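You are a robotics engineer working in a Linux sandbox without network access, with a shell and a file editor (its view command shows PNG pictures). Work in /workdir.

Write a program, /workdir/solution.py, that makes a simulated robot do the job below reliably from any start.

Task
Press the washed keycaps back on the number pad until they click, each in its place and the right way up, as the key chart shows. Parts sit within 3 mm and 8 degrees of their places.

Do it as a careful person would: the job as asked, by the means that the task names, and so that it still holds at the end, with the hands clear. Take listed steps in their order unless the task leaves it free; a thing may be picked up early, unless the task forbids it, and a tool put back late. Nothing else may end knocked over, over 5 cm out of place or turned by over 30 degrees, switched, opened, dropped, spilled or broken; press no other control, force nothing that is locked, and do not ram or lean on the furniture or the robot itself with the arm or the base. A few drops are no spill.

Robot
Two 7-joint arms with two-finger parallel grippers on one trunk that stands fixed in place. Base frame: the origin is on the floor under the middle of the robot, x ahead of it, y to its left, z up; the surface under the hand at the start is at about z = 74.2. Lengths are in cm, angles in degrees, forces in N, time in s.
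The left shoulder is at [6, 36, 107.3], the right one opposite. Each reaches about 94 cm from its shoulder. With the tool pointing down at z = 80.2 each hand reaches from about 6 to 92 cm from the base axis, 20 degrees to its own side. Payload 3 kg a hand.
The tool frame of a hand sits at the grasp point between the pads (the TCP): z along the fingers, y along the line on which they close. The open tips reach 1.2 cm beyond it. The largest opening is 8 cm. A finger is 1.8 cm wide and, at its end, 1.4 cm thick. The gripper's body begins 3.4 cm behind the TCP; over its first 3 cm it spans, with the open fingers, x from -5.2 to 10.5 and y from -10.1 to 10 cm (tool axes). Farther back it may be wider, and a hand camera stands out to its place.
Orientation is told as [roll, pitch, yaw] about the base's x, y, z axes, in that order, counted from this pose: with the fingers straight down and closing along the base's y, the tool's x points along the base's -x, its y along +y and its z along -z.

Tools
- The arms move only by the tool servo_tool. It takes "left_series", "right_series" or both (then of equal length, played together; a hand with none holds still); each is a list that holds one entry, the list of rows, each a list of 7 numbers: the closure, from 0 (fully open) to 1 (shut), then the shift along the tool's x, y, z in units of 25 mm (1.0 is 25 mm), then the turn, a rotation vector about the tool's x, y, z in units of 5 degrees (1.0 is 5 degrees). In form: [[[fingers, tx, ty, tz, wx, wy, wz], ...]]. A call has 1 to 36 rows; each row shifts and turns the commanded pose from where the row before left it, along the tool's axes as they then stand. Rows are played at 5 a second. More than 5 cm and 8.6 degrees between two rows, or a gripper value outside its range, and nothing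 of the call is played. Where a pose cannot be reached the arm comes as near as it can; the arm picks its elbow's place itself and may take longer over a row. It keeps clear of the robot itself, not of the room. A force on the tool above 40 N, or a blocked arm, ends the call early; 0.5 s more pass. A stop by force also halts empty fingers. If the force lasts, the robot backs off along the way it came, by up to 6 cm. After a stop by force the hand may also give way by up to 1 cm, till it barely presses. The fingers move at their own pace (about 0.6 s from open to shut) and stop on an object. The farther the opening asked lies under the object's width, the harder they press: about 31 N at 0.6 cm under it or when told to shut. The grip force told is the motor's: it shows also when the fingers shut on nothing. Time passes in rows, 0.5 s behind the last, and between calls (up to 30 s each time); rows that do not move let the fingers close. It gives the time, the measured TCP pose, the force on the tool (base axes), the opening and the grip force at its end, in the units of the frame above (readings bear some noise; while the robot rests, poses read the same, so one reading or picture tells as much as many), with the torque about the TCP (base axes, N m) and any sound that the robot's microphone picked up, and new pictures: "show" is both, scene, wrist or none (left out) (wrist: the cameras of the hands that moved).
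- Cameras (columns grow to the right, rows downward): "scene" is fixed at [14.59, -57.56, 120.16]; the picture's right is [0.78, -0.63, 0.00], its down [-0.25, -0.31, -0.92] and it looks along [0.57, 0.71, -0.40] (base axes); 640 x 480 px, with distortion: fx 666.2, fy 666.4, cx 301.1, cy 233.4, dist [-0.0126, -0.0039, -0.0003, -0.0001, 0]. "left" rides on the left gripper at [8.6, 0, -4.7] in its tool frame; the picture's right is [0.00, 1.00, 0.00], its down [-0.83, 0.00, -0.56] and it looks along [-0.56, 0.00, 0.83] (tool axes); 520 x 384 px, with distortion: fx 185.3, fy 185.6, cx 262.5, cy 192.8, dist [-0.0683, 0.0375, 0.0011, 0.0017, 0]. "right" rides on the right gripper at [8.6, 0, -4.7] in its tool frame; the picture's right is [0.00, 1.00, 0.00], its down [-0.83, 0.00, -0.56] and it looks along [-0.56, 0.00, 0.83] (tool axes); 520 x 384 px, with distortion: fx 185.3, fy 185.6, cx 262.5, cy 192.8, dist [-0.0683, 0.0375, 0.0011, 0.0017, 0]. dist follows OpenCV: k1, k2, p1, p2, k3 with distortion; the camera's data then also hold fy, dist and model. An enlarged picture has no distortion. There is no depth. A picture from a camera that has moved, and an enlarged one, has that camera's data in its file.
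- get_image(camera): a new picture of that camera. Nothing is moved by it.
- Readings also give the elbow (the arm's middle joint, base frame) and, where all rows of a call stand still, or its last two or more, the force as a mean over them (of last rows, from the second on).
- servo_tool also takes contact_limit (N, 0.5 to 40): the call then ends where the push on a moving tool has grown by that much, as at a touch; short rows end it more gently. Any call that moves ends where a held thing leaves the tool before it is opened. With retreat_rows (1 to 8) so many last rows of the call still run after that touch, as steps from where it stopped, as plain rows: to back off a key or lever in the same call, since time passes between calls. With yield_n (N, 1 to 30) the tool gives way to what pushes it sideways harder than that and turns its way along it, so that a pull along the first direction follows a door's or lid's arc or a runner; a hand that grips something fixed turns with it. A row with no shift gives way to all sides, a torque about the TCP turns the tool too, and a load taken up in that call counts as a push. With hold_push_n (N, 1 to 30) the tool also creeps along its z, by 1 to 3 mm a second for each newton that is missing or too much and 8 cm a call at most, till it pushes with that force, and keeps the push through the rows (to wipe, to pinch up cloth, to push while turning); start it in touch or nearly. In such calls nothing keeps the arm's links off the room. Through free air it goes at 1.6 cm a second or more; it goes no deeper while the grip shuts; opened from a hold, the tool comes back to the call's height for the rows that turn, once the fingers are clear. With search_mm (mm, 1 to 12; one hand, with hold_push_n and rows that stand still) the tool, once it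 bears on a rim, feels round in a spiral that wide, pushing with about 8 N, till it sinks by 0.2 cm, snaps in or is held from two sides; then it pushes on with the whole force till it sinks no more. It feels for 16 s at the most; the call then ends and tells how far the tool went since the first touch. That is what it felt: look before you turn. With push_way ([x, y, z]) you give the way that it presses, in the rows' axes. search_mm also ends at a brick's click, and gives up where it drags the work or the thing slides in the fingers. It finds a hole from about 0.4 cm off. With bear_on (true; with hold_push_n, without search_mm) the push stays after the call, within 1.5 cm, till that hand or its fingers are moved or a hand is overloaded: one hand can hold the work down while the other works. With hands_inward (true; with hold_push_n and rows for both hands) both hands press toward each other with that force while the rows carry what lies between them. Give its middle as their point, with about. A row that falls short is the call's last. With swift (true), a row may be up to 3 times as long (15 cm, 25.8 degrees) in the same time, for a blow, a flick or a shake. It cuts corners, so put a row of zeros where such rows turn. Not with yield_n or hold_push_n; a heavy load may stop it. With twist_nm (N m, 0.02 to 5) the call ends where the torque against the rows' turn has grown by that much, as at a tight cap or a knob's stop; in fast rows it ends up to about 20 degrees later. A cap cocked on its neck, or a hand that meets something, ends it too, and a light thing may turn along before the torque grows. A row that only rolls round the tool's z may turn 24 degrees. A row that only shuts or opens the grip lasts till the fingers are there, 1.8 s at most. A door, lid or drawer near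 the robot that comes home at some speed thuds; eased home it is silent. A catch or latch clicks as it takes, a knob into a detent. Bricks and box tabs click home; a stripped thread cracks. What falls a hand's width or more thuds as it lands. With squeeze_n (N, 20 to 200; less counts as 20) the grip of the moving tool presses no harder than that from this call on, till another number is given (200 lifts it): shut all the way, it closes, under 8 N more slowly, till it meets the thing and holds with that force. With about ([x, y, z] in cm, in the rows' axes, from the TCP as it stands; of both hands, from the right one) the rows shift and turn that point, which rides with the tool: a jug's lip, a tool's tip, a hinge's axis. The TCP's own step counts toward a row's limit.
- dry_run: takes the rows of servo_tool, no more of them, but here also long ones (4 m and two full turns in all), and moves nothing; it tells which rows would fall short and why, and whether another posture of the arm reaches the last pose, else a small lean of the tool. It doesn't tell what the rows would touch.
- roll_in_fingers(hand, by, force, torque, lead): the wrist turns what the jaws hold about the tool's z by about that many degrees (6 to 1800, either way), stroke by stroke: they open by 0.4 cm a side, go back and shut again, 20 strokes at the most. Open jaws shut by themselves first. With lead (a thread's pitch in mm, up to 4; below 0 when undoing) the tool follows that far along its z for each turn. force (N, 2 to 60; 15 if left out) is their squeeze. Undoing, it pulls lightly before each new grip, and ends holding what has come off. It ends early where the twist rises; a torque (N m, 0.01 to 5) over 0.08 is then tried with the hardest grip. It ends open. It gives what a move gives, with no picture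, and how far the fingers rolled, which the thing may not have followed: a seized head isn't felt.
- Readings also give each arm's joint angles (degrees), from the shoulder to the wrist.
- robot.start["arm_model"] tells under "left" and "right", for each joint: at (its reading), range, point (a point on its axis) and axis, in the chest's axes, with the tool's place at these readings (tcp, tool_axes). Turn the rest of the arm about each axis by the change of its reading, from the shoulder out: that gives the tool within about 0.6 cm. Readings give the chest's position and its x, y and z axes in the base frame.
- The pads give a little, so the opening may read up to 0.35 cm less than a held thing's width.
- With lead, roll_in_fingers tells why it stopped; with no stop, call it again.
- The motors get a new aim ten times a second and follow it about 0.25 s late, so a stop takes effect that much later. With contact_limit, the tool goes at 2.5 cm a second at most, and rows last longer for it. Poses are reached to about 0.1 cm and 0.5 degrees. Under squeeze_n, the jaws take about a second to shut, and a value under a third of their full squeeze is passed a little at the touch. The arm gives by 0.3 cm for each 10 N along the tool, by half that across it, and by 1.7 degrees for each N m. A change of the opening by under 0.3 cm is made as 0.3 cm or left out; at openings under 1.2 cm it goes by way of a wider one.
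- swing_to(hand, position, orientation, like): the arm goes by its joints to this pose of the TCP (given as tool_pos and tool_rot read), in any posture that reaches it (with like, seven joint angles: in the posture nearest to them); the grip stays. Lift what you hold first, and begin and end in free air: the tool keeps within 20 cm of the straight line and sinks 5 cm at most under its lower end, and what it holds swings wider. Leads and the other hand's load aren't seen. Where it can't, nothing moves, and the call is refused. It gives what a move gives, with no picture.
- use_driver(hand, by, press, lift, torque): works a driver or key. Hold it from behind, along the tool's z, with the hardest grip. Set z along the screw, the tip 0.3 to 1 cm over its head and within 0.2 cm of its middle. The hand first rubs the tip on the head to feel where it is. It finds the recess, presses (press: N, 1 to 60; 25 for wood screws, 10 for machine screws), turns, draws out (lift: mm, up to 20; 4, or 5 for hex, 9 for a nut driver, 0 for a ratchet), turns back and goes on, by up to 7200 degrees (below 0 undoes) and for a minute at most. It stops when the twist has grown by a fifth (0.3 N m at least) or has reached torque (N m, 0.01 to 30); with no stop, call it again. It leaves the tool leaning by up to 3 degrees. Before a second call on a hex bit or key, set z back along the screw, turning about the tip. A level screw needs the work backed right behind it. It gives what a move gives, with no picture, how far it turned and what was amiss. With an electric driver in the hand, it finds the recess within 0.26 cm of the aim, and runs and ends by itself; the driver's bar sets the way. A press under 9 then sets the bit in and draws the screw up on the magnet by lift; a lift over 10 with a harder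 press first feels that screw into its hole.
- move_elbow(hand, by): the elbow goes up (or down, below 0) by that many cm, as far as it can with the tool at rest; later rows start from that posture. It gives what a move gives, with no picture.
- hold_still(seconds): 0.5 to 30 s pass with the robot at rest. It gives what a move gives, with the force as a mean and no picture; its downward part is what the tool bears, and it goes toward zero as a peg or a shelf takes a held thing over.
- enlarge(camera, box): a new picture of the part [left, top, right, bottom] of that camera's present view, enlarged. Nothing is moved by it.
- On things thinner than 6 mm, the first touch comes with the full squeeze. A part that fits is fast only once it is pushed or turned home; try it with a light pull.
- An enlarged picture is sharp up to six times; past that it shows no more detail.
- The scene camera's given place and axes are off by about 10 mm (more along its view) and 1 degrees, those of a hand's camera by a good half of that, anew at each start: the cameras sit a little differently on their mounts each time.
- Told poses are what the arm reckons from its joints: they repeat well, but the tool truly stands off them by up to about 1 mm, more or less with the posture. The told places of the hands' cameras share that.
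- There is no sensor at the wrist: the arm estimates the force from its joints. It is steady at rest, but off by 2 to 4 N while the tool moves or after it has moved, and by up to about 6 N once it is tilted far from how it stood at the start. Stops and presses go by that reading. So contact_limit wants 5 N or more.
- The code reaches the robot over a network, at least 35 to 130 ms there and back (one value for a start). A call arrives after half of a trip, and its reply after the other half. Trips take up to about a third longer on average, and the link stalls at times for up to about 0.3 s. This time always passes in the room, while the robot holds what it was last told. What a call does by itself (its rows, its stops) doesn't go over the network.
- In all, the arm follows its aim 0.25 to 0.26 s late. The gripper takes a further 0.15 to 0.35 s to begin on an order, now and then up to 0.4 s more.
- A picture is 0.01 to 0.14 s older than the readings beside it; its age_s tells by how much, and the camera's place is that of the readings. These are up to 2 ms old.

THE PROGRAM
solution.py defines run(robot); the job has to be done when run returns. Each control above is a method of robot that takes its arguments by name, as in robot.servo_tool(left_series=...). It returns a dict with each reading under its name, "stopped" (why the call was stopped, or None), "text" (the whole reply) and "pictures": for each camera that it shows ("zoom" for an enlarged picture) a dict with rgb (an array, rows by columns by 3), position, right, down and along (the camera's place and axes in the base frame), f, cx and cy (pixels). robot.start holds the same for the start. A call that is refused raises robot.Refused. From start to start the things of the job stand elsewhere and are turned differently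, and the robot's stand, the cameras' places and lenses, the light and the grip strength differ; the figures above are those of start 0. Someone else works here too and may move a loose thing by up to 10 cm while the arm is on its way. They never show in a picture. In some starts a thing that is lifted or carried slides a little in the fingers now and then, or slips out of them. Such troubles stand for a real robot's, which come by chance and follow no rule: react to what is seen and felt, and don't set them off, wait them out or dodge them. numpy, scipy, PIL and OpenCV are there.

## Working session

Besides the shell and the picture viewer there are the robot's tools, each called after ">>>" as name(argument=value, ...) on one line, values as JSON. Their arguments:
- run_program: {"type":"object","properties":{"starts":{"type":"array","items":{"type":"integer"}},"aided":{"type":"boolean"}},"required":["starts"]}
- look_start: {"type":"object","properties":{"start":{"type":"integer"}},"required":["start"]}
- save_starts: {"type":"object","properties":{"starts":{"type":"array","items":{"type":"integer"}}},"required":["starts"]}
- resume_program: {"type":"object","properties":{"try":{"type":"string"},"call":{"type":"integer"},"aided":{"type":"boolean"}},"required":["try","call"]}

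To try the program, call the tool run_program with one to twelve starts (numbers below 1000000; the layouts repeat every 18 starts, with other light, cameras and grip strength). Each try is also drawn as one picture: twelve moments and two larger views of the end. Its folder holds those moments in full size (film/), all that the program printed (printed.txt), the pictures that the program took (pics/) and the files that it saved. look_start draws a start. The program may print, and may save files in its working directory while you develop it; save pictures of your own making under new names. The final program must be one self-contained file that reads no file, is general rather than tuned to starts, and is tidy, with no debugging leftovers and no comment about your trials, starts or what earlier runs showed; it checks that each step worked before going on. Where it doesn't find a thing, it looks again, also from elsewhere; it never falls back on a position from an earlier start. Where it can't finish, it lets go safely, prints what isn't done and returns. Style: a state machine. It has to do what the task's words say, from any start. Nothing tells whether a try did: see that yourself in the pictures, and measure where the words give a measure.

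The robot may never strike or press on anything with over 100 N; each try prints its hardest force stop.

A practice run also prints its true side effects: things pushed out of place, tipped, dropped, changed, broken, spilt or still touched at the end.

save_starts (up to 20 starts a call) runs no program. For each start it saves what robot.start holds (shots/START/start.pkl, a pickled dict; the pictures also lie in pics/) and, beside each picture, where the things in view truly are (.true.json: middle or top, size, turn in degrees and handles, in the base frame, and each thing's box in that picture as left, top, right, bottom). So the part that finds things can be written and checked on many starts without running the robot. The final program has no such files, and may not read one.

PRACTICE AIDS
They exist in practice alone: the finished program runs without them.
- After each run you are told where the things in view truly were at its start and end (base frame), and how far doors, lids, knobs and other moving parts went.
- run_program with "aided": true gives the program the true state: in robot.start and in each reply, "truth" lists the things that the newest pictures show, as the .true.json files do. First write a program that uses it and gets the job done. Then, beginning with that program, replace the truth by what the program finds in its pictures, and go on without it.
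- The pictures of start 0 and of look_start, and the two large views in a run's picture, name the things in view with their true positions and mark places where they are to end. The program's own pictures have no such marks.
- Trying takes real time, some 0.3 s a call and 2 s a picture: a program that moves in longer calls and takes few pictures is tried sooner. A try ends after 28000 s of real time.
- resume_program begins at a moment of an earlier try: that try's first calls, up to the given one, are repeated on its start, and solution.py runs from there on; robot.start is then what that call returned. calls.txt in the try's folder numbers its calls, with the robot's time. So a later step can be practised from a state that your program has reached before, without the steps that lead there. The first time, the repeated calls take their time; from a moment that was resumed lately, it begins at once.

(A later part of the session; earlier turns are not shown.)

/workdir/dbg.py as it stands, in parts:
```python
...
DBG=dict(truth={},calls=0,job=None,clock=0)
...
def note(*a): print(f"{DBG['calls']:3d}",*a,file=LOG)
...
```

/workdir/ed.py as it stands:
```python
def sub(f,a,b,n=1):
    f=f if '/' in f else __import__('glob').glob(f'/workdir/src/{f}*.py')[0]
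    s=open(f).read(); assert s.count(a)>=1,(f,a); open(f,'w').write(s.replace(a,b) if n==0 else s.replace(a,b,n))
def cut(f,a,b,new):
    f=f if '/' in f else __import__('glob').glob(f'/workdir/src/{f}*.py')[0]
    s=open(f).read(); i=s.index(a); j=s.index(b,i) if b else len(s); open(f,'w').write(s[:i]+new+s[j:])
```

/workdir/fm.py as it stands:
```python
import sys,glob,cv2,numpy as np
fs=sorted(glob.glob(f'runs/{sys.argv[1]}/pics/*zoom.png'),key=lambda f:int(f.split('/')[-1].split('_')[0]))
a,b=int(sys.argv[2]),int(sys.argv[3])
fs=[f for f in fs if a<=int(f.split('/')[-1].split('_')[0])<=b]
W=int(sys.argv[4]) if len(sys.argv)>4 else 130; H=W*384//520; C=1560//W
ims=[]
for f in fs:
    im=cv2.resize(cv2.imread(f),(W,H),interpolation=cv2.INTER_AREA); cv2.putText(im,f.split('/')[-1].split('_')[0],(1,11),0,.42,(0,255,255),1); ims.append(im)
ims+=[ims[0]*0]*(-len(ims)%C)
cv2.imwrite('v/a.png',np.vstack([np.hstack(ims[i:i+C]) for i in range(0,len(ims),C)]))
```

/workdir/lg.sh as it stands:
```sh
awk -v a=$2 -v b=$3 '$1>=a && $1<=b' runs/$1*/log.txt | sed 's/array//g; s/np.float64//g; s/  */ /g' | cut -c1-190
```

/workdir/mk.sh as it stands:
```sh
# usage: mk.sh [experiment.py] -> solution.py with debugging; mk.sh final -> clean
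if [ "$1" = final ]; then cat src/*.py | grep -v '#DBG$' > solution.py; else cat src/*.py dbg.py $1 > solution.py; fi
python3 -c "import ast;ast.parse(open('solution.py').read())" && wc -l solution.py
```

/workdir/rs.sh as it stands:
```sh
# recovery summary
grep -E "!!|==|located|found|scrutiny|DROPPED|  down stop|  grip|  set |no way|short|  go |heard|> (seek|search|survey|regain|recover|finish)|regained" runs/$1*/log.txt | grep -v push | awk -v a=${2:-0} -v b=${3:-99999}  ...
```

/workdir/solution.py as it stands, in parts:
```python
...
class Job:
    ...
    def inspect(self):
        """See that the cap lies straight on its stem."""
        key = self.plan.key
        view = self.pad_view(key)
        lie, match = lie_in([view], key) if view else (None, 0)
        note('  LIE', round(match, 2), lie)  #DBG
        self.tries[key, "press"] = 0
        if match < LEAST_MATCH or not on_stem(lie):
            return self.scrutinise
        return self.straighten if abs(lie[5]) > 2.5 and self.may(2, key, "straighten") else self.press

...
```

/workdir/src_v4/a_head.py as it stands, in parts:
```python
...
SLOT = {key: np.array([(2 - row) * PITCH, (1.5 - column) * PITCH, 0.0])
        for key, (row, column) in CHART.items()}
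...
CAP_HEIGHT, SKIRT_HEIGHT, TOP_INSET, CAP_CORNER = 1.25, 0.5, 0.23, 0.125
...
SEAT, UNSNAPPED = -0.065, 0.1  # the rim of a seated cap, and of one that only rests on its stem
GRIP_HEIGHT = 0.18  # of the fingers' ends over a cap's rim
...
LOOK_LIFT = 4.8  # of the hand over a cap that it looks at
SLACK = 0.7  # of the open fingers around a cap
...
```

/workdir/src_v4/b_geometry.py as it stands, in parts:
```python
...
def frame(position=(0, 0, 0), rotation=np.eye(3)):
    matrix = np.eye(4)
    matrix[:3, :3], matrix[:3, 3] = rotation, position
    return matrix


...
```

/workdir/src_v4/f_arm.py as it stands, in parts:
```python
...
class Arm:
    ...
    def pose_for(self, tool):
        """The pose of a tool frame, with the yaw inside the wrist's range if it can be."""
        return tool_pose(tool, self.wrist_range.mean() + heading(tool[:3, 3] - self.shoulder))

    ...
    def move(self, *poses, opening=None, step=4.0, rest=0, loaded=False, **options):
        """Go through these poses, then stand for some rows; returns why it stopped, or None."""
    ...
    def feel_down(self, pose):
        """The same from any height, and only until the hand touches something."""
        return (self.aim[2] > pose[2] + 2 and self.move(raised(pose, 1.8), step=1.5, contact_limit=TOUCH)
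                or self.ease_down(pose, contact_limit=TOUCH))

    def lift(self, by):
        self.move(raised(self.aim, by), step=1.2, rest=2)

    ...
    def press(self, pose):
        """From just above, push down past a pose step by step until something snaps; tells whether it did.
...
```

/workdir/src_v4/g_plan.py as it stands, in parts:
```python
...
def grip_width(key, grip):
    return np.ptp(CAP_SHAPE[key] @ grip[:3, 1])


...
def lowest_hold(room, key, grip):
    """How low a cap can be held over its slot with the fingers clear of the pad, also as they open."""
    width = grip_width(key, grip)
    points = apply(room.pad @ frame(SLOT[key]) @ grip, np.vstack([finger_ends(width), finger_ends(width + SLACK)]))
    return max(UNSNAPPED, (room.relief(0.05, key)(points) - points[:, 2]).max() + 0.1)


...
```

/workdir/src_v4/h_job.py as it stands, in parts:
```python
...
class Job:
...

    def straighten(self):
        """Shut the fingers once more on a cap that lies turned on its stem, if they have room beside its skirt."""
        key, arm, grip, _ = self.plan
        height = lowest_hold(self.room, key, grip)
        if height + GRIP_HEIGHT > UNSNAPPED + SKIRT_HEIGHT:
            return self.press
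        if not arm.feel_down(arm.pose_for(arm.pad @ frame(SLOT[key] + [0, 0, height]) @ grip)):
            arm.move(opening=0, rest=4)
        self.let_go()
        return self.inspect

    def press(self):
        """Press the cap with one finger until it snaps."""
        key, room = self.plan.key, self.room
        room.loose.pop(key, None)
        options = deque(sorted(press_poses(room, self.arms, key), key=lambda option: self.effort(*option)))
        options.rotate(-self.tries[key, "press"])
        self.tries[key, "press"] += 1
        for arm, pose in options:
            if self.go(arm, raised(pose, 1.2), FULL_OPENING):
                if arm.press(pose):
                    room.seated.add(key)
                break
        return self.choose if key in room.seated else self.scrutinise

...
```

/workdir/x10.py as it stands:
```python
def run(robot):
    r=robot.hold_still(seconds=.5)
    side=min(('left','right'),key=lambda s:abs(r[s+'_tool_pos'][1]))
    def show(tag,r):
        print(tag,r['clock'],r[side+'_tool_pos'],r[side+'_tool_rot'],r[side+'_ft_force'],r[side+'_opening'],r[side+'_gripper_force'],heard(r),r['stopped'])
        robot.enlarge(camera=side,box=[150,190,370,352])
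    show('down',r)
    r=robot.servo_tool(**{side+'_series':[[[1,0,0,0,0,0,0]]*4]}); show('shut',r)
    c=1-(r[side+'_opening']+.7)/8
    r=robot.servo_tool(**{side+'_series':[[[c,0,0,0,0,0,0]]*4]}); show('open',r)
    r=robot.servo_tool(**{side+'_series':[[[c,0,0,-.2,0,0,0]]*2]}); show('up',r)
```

>>> resume_program(try="045_start52", call=317)

```text
start 52: the program ran to its end; ended at 415 s after 8 calls; force stops 0; side effects: none; picture: runs/046_start52/film.png
truly, at the start (base frame, cm): slash keycap middle [77.8, 14.8, 74.8], turned -63.0 degrees; star keycap middle [72.0, 17.4, 74.8], turned 100.0 degrees; minus keycap middle [58.0, 5.8, 74.8], turned 143.0 degrees; seven keycap middle [67.0, -5.4, 74.8], turned 132.0 degrees; eight keycap middle [85.1, 27.0, 74.8], turned -91.0 degrees; nine keycap middle [81.1, -24.0, 74.8], turned -111.0 degrees; plus keycap middle [48.6, 14.2, 74.6], turned 77.0 degrees; four keycap middle [70.3, 38.8, 74.8], turned 26.0 degrees; five keycap middle [72.0, 32.5, 74.8], turned 105.0 degrees; six keycap middle [58.1, -19.2, 74.8], turned 113.0 degrees; one keycap middle [82.5, 0.2, 74.8], turned -14.0 degrees; two keycap middle [54.3, 25.4, 74.8], turned 175.0 degrees; three keycap middle [61.9, -13.1, 74.8], turned -73.0 degrees; enter keycap middle [77.0, -19.2, 74.8], turned 40.0 degrees; zero keycap middle [46.7, -5.5, 74.6], turned -140.0 degrees; point keycap middle [79.8, -7.0, 74.8], turned -136.0 degrees
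truly, at the end (base frame, cm): slash keycap middle [77.8, 14.8, 74.8], turned -63.0 degrees; star keycap middle [72.1, 2.1, 76.8], turned 92.0 degrees; minus keycap middle [58.0, 5.8, 74.8], turned 143.0 degrees; seven keycap middle [67.0, -5.4, 74.8], turned 132.0 degrees; eight keycap middle [85.1, 27.0, 74.8], turned -91.0 degrees; nine keycap middle [81.1, -24.0, 74.8], turned -111.0 degrees; plus keycap middle [48.6, 14.2, 74.6], turned 77.0 degrees; four keycap middle [68.1, 5.8, 76.8], turned 91.0 degrees; five keycap middle [72.0, 32.5, 74.8], turned 105.0 degrees; six keycap middle [68.2, 2.0, 76.8], turned 91.0 degrees; one keycap middle [82.5, 0.2, 74.8], turned -14.0 degrees; two keycap middle [54.3, 25.4, 74.8], turned 175.0 degrees; three keycap middle [66.3, 2.0, 76.8], turned 92.0 degrees; enter keycap middle [65.4, 0.0, 76.8], turned 91.0 degrees; zero keycap middle [64.4, 4.8, 76.8], turned 91.0 degrees; point keycap middle [64.4, 1.9, 76.8], turned 90.0 degrees
down 409.3 [65.07, 0.19, 78.04] [-0.3, -0.2, 89.7] [0.7, -0.1, -0.9] 4.34 0.1 [] None
shut 411.7 [65.1, 0.22, 78.28] [-0.4, -0.3, 89.8] [-0.4, 0.6, 4.0] 0.0 24.8 ['heard: snap, click'] None
open 413.8 [65.1, 0.22, 78.31] [-0.3, -0.2, 89.8] [0.4, 1.0, -0.2] 0.8 0.0 [] None
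up 414.8 [65.03, 0.17, 78.94] [-0.3, -0.2, 89.8] [0.2, 2.5, -0.6] 0.8 0.0 [] None
```

```bash
cd /workdir && sed -i 's/\[\[\[1,0,0,0,0,0,0\]\]\*4\]/[[[1-3.62\/8,0,0,0,0,0,0]]*4]/' x10.py && sh mk.sh x10.py
```

```text
2023 solution.py
```

>>> resume_program(try="045_start52", call=317)

```text
start 52: the program ran to its end; ended at 414 s after 8 calls; force stops 0; side effects: none; picture: runs/047_start52/film.png
truly, at the start (base frame, cm): slash keycap middle [77.8, 14.8, 74.8], turned -63.0 degrees; star keycap middle [72.0, 17.4, 74.8], turned 100.0 degrees; minus keycap middle [58.0, 5.8, 74.8], turned 143.0 degrees; seven keycap middle [67.0, -5.4, 74.8], turned 132.0 degrees; eight keycap middle [85.1, 27.0, 74.8], turned -91.0 degrees; nine keycap middle [81.1, -24.0, 74.8], turned -111.0 degrees; plus keycap middle [48.6, 14.2, 74.6], turned 77.0 degrees; four keycap middle [70.3, 38.8, 74.8], turned 26.0 degrees; five keycap middle [72.0, 32.5, 74.8], turned 105.0 degrees; six keycap middle [58.1, -19.2, 74.8], turned 113.0 degrees; one keycap middle [82.5, 0.2, 74.8], turned -14.0 degrees; two keycap middle [54.3, 25.4, 74.8], turned 175.0 degrees; three keycap middle [61.9, -13.1, 74.8], turned -73.0 degrees; enter keycap middle [77.0, -19.2, 74.8], turned 40.0 degrees; zero keycap middle [46.7, -5.5, 74.6], turned -140.0 degrees; point keycap middle [79.8, -7.0, 74.8], turned -136.0 degrees
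truly, at the end (base frame, cm): slash keycap middle [77.8, 14.8, 74.8], turned -63.0 degrees; star keycap middle [71.7, 2.1, 76.8], turned 91.0 degrees; minus keycap middle [58.0, 5.8, 74.8], turned 143.0 degrees; seven keycap middle [67.0, -5.4, 74.8], turned 132.0 degrees; eight keycap middle [85.1, 27.0, 74.8], turned -91.0 degrees; plus keycap middle [48.6, 14.2, 74.6], turned 77.0 degrees; four keycap middle [67.9, 5.9, 76.8], turned 90.0 degrees; five keycap middle [72.0, 32.5, 74.8], turned 105.0 degrees; six keycap middle [67.9, 2.1, 76.8], turned 90.0 degrees; one keycap middle [82.5, 0.2, 74.8], turned -14.0 degrees; two keycap middle [54.3, 25.4, 74.8], turned 175.0 degrees; three keycap middle [66.0, 2.1, 76.8], turned 90.0 degrees; enter keycap middle [65.1, 0.1, 76.9], turned 92.0 degrees; zero keycap middle [64.1, 4.9, 76.8], turned 90.0 degrees; point keycap middle [64.1, 2.1, 76.8], turned 88.0 degrees; plus switch stem middle [68.9, 0.1, 76.2], slid to -0.0 (shut 0.0, open 0.4)
truly, parts that move: plus switch stem slides from 0 (shut) to 4 (open) mm: -0 at the start, -0 to -0 on the way, -0 at the end
down 409.3 [65.07, 0.19, 78.04] [-0.3, -0.2, 89.7] [0.7, -0.1, -0.9] 4.34 0.1 [] None
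shut 411.1 [65.04, 0.18, 78.09] [-0.3, -0.1, 89.8] [0.7, 0.1, 0.7] 3.46 3.2 ['heard: click'] None
open 412.9 [65.04, 0.18, 77.99] [-0.3, -0.1, 89.8] [0.0, 0.3, -0.1] 4.17 0.0 [] None
up 414.0 [65.07, 0.18, 78.95] [-0.2, -0.1, 89.8] [0.5, 1.3, -2.0] 4.17 0.0 [] None
```

```bash
cd /workdir && grep -h -B2 -A6 "> straighten" runs/04[034]*/log.txt runs/03[6-9]*/log.txt | grep -E "LIE|straighten|heard" | grep -v push | sed 's/  */ /g' | cut -c1-80 | head -60; grep -l "> straighten" runs/04[034]*/log.txt
```

```text
300 LIE 1.0 [-0.02 0.01 0. 0.15 -0.11 -3.19]
300 > straighten four t=394
306 LIE 1.0 [-0.04 0.01 0. 0.18 -0.1 -0.07]
209 LIE 1.0 [-0.06 -0. 0.02 -0.05 0.24 -4.86]
209 > straighten three t=263
212 heard ['heard: click']
215 LIE 1.0 [-0.06 0.01 0.02 -0.07 0.25 1.46]
557 LIE 0.99 [-0.02 -0. -0.03 0.09 -0.14 2.75]
557 > straighten plus t=784
463 LIE 0.99 [-0.03 -0. -0. -0.15 -0.11 5.81]
463 > straighten nine t=625
469 LIE 0.99 [-0.04 0. -0. -0.13 -0.11 -0.29]
683 LIE 1.0 [-0.02 -0.01 -0.01 -0.11 0.01 -3.36]
683 > straighten seven t=1023
689 LIE 1.0 [-0.04 -0.02 -0.01 -0.23 -0.04 0.8 ]
537 LIE 1.0 [-0.02 0.01 -0.01 -0.17 0.04 2.82]
537 > straighten seven t=752
540 heard ['heard: snap, click']
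543 LIE 0.99 [-0.08 -0.01 -0.08 -0.22 0.34 -0.5 ]
252 LIE 0.99 [-0.05 -0. -0. 0.09 -0. -2.51]
252 > straighten six t=301
258 LIE 1.0 [-0.01 0.02 -0.01 0.07 -0.03 0.19]
246 LIE 1.0 [-0.03 0. -0. -0.04 0.01 3.08]
246 > straighten six t=314
252 LIE 1.0 [-0.03 0. -0. -0.04 -0.01 -0.18]
232 LIE 0.99 [-0. -0.03 -0.01 0.61 -0.09 3.57]
232 > straighten point t=334
238 LIE 0.99 [ 0. -0.04 -0.01 0.47 -0.06 -0.79]
328 LIE 1.0 [-0.04 -0. 0. -0.1 -0.08 4.74]
328 > straighten six t=459
334 LIE 1.0 [-0.03 0.02 0. 0.04 -0.05 -0.09]
514 LIE 0.99 [-0.01 -0. -0.01 0.82 0.41 4.55]
514 > straighten five t=717
520 LIE 0.99 [-0.02 -0.01 -0.02 0.89 0.14 -0.47]
583 LIE 1.0 [-0.02 0. -0.02 -0.1 -0. 5.48]
583 > straighten seven t=810
586 heard ['heard: click']
589 LIE 1.0 [-0.02 0.01 -0.02 -0.15 -0.06 0.11]
650 LIE 1.0 [-0.05 -0. 0.01 0.04 0.05 3.92]
650 > straighten two t=906
683 LIE 1.0 [-0.05 -0. 0.01 0.26 -0.08 -4.58]
683 > straighten eight t=955
runs/040_start20/log.txt
runs/040_start21/log.txt
runs/040_start22/log.txt
runs/044_start30/log.txt
runs/044_start32/log.txt
runs/044_start33/log.txt
runs/044_start36/log.txt
runs/044_start38/log.txt
```

```bash
cd /workdir && PYTHONPATH=. python3 - <<'EOF'
from ed import *
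cut('h_','    def straighten(self):','    def press(self):','''    def straighten(self):
        """Close the fingers once more on a cap that lies turned on its stem, if they have room beside its skirt.

        They close only to its width; shutting, they would wedge it down, ride over it and drag the pad.
        """
        key, arm, grip, _ = self.plan
        height = lowest_hold(self.room, key, grip)
        if height + GRIP_HEIGHT > UNSNAPPED + SKIRT_HEIGHT:
            return self.press
        if not arm.feel_down(arm.pose_for(arm.pad @ frame(SLOT[key] + [0, 0, height]) @ grip)):
            for slack in (-0.12, SLACK):
                arm.move(opening=grip_width(key, grip) + slack, rest=4)
                note('  nip', slack, arm.opening, arm.readings[arm.side + '_gripper_force'], round(height, 2))  #DBG
        arm.lift(LOOK_LIFT)
        return self.inspect

''')
EOF
grep -h -E "REV (two|eight|plus)" runs/044_start38/log.txt | head -3; python3 fm.py 045_start43 120 1100 97
```

```text
660   REV plus 0.99 [-0.   -0.   -0.16 -0.16 -0.14  0.  ]
660   REV two 1.0 [ 0.    0.   -0.17  0.13 -0.18  0.28]
660   REV eight 1.0 [ 0.01  0.   -0.16  0.15 -0.34  0.02]
```

View /workdir/v/a.png

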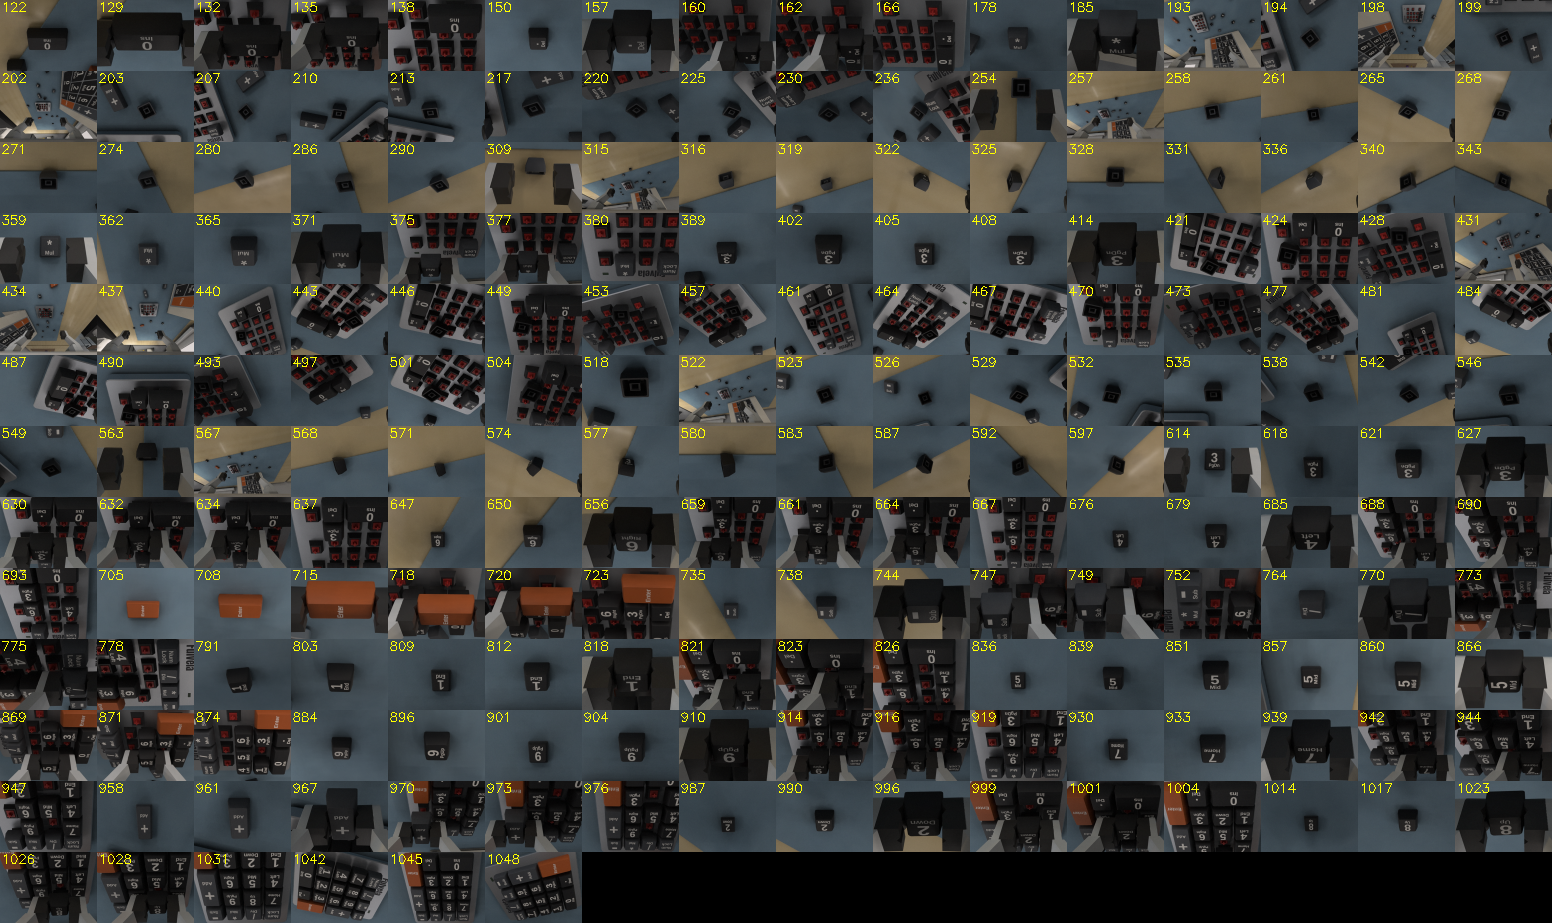

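```bash
cd /workdir && sh mk.sh && sed -i 's/abs(lie\[5\]) > 2.5 and self.may(2, key, "straighten")/self.may(1 + (abs(lie[5]) > 2.5), key, "straighten")/' solution.py && grep -c 'self.may(1 + ' solution.py
```

```text
2017 solution.py
1
```

>>> run_program(starts=[52,33])

```text
start 52: the program ran to its end; ended at 1555 s after 1002 calls; force stops 0; side effects: none; picture: runs/048_start52/film.png
truly, at the start (base frame, cm): slash keycap middle [77.8, 14.8, 74.8], turned -63.0 degrees; star keycap middle [72.0, 17.4, 74.8], turned 100.0 degrees; minus keycap middle [58.0, 5.8, 74.8], turned 143.0 degrees; seven keycap middle [67.0, -5.4, 74.8], turned 132.0 degrees; eight keycap middle [85.1, 27.0, 74.8], turned -91.0 degrees; nine keycap middle [81.1, -24.0, 74.8], turned -111.0 degrees; plus keycap middle [48.6, 14.2, 74.6], turned 77.0 degrees; four keycap middle [70.3, 38.8, 74.8], turned 26.0 degrees; five keycap middle [72.0, 32.5, 74.8], turned 105.0 degrees; six keycap middle [58.1, -19.2, 74.8], turned 113.0 degrees; one keycap middle [82.5, 0.2, 74.8], turned -14.0 degrees; two keycap middle [54.3, 25.4, 74.8], turned 175.0 degrees; three keycap middle [61.9, -13.1, 74.8], turned -73.0 degrees; enter keycap middle [77.0, -19.2, 74.8], turned 40.0 degrees; zero keycap middle [46.7, -5.5, 74.6], turned -140.0 degrees; point keycap middle [79.8, -7.0, 74.8], turned -136.0 degrees
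truly, at the end (base frame, cm): slash keycap middle [71.7, 3.9, 76.8], turned 90.0 degrees; star keycap middle [71.7, 2.0, 76.8], turned 89.0 degrees; minus keycap middle [71.7, 0.1, 76.8], turned 90.0 degrees; seven keycap middle [69.8, 5.8, 76.8], turned 90.0 degrees; eight keycap middle [69.8, 3.9, 76.8], turned 90.0 degrees; nine keycap middle [69.8, 2.0, 76.8], turned 90.0 degrees; plus keycap middle [68.9, 0.1, 76.8], turned 90.0 degrees; four keycap middle [67.9, 5.8, 76.8], turned 90.0 degrees; five keycap middle [67.9, 3.9, 76.8], turned 90.0 degrees; six keycap middle [67.9, 2.0, 76.8], turned 91.0 degrees; one keycap middle [66.0, 5.8, 76.8], turned 90.0 degrees; two keycap middle [66.0, 3.9, 76.8], turned 89.0 degrees; three keycap middle [66.0, 2.0, 76.8], turned 90.0 degrees; enter keycap middle [65.1, 0.1, 76.8], turned 90.0 degrees; zero keycap middle [64.1, 4.9, 76.8], turned 90.0 degrees; point keycap middle [64.1, 2.0, 76.8], turned 90.0 degrees
All keycaps are pressed on.

start 33: the program ran to its end; ended at 1019 s after 706 calls; force stops 0; side effects: none; picture: runs/048_start33/film.png
truly, at the start (base frame, cm): slash keycap middle [80.1, 28.3, 74.8], turned 8.0 degrees; star keycap middle [62.2, 29.0, 74.8], turned -175.0 degrees; minus keycap middle [70.9, 23.5, 74.8], turned 132.0 degrees; seven keycap middle [51.3, 1.7, 74.6], turned 137.0 degrees; eight keycap middle [67.9, 28.8, 74.8], turned 71.0 degrees; nine keycap middle [71.7, -14.7, 74.8], turned 43.0 degrees; plus keycap middle [56.6, 23.8, 74.8], turned 92.0 degrees; four keycap middle [89.4, 48.5, 74.8], turned -155.0 degrees; five keycap middle [51.7, 38.1, 74.6], turned -3.0 degrees; six keycap middle [52.3, -6.7, 74.6], turned 72.0 degrees; one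 keycap middle [59.1, 9.7, 74.8], turned 29.0 degrees; two keycap middle [79.9, 39.3, 74.8], turned 115.0 degrees; three keycap middle [76.1, -16.3, 74.8], turned 107.0 degrees; enter keycap middle [72.3, -9.3, 74.8], turned -125.0 degrees; zero keycap middle [77.1, 2.3, 74.8], turned 167.0 degrees; point keycap middle [78.5, 7.5, 74.8], turned -129.0 degrees
truly, at the end (base frame, cm): slash keycap middle [71.7, 14.0, 76.8], turned 90.0 degrees; star keycap middle [71.7, 12.1, 76.8], turned 90.0 degrees; minus keycap middle [71.8, 10.2, 76.8], turned 90.0 degrees; seven keycap middle [69.8, 15.9, 76.8], turned 90.0 degrees; eight keycap middle [69.8, 14.0, 76.8], turned 90.0 degrees; nine keycap middle [69.8, 12.1, 76.8], turned 90.0 degrees; plus keycap middle [68.9, 10.2, 76.8], turned 90.0 degrees; four keycap middle [67.9, 15.9, 76.8], turned 90.0 degrees; five keycap middle [67.9, 14.0, 76.8], turned 90.0 degrees; six keycap middle [67.9, 12.1, 76.8], turned 90.0 degrees; one keycap middle [66.0, 15.9, 76.8], turned 90.0 degrees; two keycap middle [66.0, 14.0, 76.8], turned 90.0 degrees; three keycap middle [66.0, 12.1, 76.8], turned 90.0 degrees; enter keycap middle [65.1, 10.2, 76.8], turned 90.0 degrees; zero keycap middle [64.1, 14.9, 76.8], turned 90.0 degrees; point keycap middle [64.1, 12.1, 76.8], turned 90.0 degrees
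All keycaps are pressed on.
```

```bash
cd /workdir && for d in runs/048*; do echo "## $d"; grep -E "LIE|> straighten|nip -|heard|doubts" $d/log.txt | grep -v push | sed 's/  */ /g; s/\]//' | awk '/LIE/{printf " yaw %s", $NF; if(p){print ""; p=0}; next} /straighten/{printf " %s", $4; next} /nip/{printf " open %s F %s h %s", $4,$5,$6; p=1; next} {printf " %s", $0}'; echo; grep "REV" $d/log.txt | awk '{print $4}' | sort -n | head -1; done; sh rs.sh 048_start52 | cut -c1-110 | grep -E "DROP|==|found" | head -30
```

```text
## runs/048_start33
 yaw 0.18 zero open 1.72 F 18.8 h 0.3 yaw 0.11
 yaw 0.37 point open 1.76 F 19.8 h 0.3 yaw 0.19
 yaw -0.08 star open 1.76 F 20.6 h 0.3 yaw 0.06
 yaw -0.24 three open 1.76 F 20.4 h 0.3 yaw 0.19
 yaw -0.19 six open 1.76 F 20.5 h 0.3 yaw -0.05
 yaw 0.23 four open 1.76 F 20.0 h 0.3 yaw -0.17
 yaw -0.14 enter open 3.67 F 19.9 h 0.3 yaw 0.07
 yaw -0.53 minus open 1.76 F 20.0 h 0.3 yaw 0.28
 yaw 0.33 slash open 1.76 F 20.4 h 0.3 yaw 0.25
 yaw -0.27 one open 1.76 F 20.1 h 0.3 yaw -0.
 yaw 0.75 five open 1.76 F 20.0 h 0.3 yaw 0.09
 yaw 0.26 nine open 1.76 F 20.4 h 0.3 yaw 0.26
 yaw 0.05 seven open 1.76 F 20.7 h 0.3 yaw -0.03
 yaw -0.28 plus yaw -0.13 two yaw 0.09 eight
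0.99
## runs/048_start52
 yaw 0.16 zero open 3.67 F 20.2 h 0.3 yaw 0.1
 yaw 0.06 point open 1.75 F 20.0 h 0.3 yaw -0.16
 yaw 0.09 star open 1.75 F 20.4 h 0.3 yaw 0.07
 yaw 0.28 three 243 heard ['heard: click' open 1.65 F 0.6 h 0.3 yaw -0.28
 yaw -0.04 six 277 heard ['heard: click' open 1.65 F 1.2 h 0.3 yaw 1.24
 yaw 0.04 four open 1.75 F 20.3 h 0.3 yaw 0.11
 yaw 0.62 enter 498 heard ['heard: click' open 3.57 F 0.9 h 0.3 yaw -0.13
 yaw 0.32 minus open 1.65 F 1.0 h 0.3 yaw -0.26
 yaw -2.87 slash open 1.75 F 19.4 h 0.3 yaw 0.31
 yaw -0.11 one 644 heard ['heard: click' open 1.65 F 0.9 h 0.3 yaw -0.41
 yaw -0.06 five open 1.75 F 19.8 h 0.3 yaw 0.04
 yaw -0.19 nine 839 heard ['heard: click' open 1.19 F 0.4 h 0.3 yaw 0.33
 yaw 0.21 seven 874 heard ['heard: click' open 1.65 F 0.6 h 0.3 yaw -0.39
 yaw 0.27 plus yaw -1.26 two yaw 0.41 eight
0.99
131 == point make_plan right [ -0. -0. 1.45 0. -5. -90. ] [ 65.92 13.01]
303 DROPPED [67.9 5.74 79.67 1.4 0.3 -0. ] None
373 found 8 [0.55 -1 '' 0.55 -1 '' 0.55 -1 '']
373 == four pinch_plan left [ 68.31 14.94 75.88 0. -20. 5.14] []
419 found 8 [0.69 -1 '' 0.69 -1 '' 0.69 1 '']
419 == four pinch_plan left [ 67.85 19.14 75.87 0. -20. 269.59] []
432 DROPPED [ 67.88 13.81 80.09 0. 48.6 86.5 ] None
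542 == slash make_plan left [ 0. 0. 1.38 0. 0. 0. ] [ 57.94 2.99]
599 == one make_plan left [ -0. -0. 1.62 0. 20. -90. ] [ 57.94 2.99]
703 == nine make_plan right [ -0. 0. 1.52 0. -10. 180. ] [ 57.94 2.99]
715 DROPPED [ 66.9 -6.95 80.06 -0.1 -10. 55.1 ] None
757 found 8 [0.72 -1 '' 0.72 -1 '' 0.72 -1 '']
757 == nine pinch_plan right [ 67.37 -12.89 75.87 -0. -20. 43.35] []
800 found 8 [0.6 -1 '' 0.6 1 '' 0.6 -1 '']
800 == nine pinch_plan right [ 59.94 -13.1 75.87 0. -20. 90.59] []
945 == eight make_plan left [ -0. 0. 1.45 0. -5. 180. ] [ 57.94 2.99]
```

```bash
cd /workdir && sh lg.sh 048_start52 815 850 | cut -c1-120
```

```text
819 read nine [ 65.48 13.02 74.14] 
822 read nine [ 65.6 13. 74.28] 
822 both 2 [ 0.01 0. -0.06] [ 65.6 13. 74.34] 0.0
822 > grasp nine t=1307
825 down None [ 0.03 0.01 -0.02 0. -0.2 -0.13]
827 grip 1.71 1.71 None
828 hold 0.99 [ 0. -0.01 0.02 -0.74 -0. 0.42] [ 0.03 -0.01 1.35 0.74 -0.2 -0.43]
828 > carry nine t=1316
831 hold 0.99 [ 0. -0. -0. -0. -0. -0.02] [ 0.03 -0. 1.35 0.74 -0.2 -0.4 ]
831 pad 1632 1.0 [-0. -0.01 -0. 0.19 0.18 0.05]
831 > align nine t=1318
833 hold 0.99 [-0. -0. 0. 0.04 0. -0.02] [ 0.03 -0. 1.35 0.7 -0.2 -0.39]
833 pad 1779 1.0 [ 0. 0. 0.01 0.01 -0.04 -0.02]
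833 MISS 1.1 [-0.01 -0.02 -0.01 -0.03 0.1 -0.2 ]
833 > release nine t=1321
835 > inspect nine t=1325
836 pad 2719 1.0 [-0.03 0.02 0.03 -0.11 0.21 -0.01]
836 LIE 1.0 [-0. -0.02 -0.02 0.05 -0.08 -0.19]
836 > straighten nine t=1325
839 heard ['heard: click']
839 nip -0.12 1.19 0.4 0.3
840 nip 0.7 2.52 0.0 0.3
841 > inspect nine t=1334
842 pad 2727 1.0 [ 0.03 0.01 -0.02 -0.04 -0.07 0.03]
842 LIE 1.0 [-0.01 0.01 -0.03 0.06 -0.22 0.33]
842 > press nine t=1334
846 push 0.7 [-1.4 2.2 7.6] [ 0. 0.] [ 0.08 -0. -0.35 -0.77 0.17 -0.2 ] ['heard: click'] None
847 push 1.05 [-2.9 3.1 11.9] [-0.06 0.09] [ 0.09 0.01 -0.4 -1.17 0.17 -0.3 ] [] None
848 push 1.4 [ 0.5 0.8 14.8] [-0.17 0.21] [ 0.04 0.05 -0.52 -1.47 -0.13 -0.1 ] ['heard: snap'] None
849 > choose nine t=1344
849 == seven make_plan right [ 0. 0. 1.38 0. 0. 0. ] None
849 > approach seven t=1344
```

```bash
cd /workdir && rm -rf src_v5 && cp -r src src_v5 && sh mk.sh final && cp solution.py solution_final_v5.py && awk 'length>120' solution.py; grep -n -i -E "DBG|note\(|open\(|pickle|start [0-9]|trial|layout|earlier run" solution.py | grep -v -E "^[0-9]+:[A-Za-z0-9+/]{100}"; python3 -c "import solution"
```

```text
1927 solution.py
```

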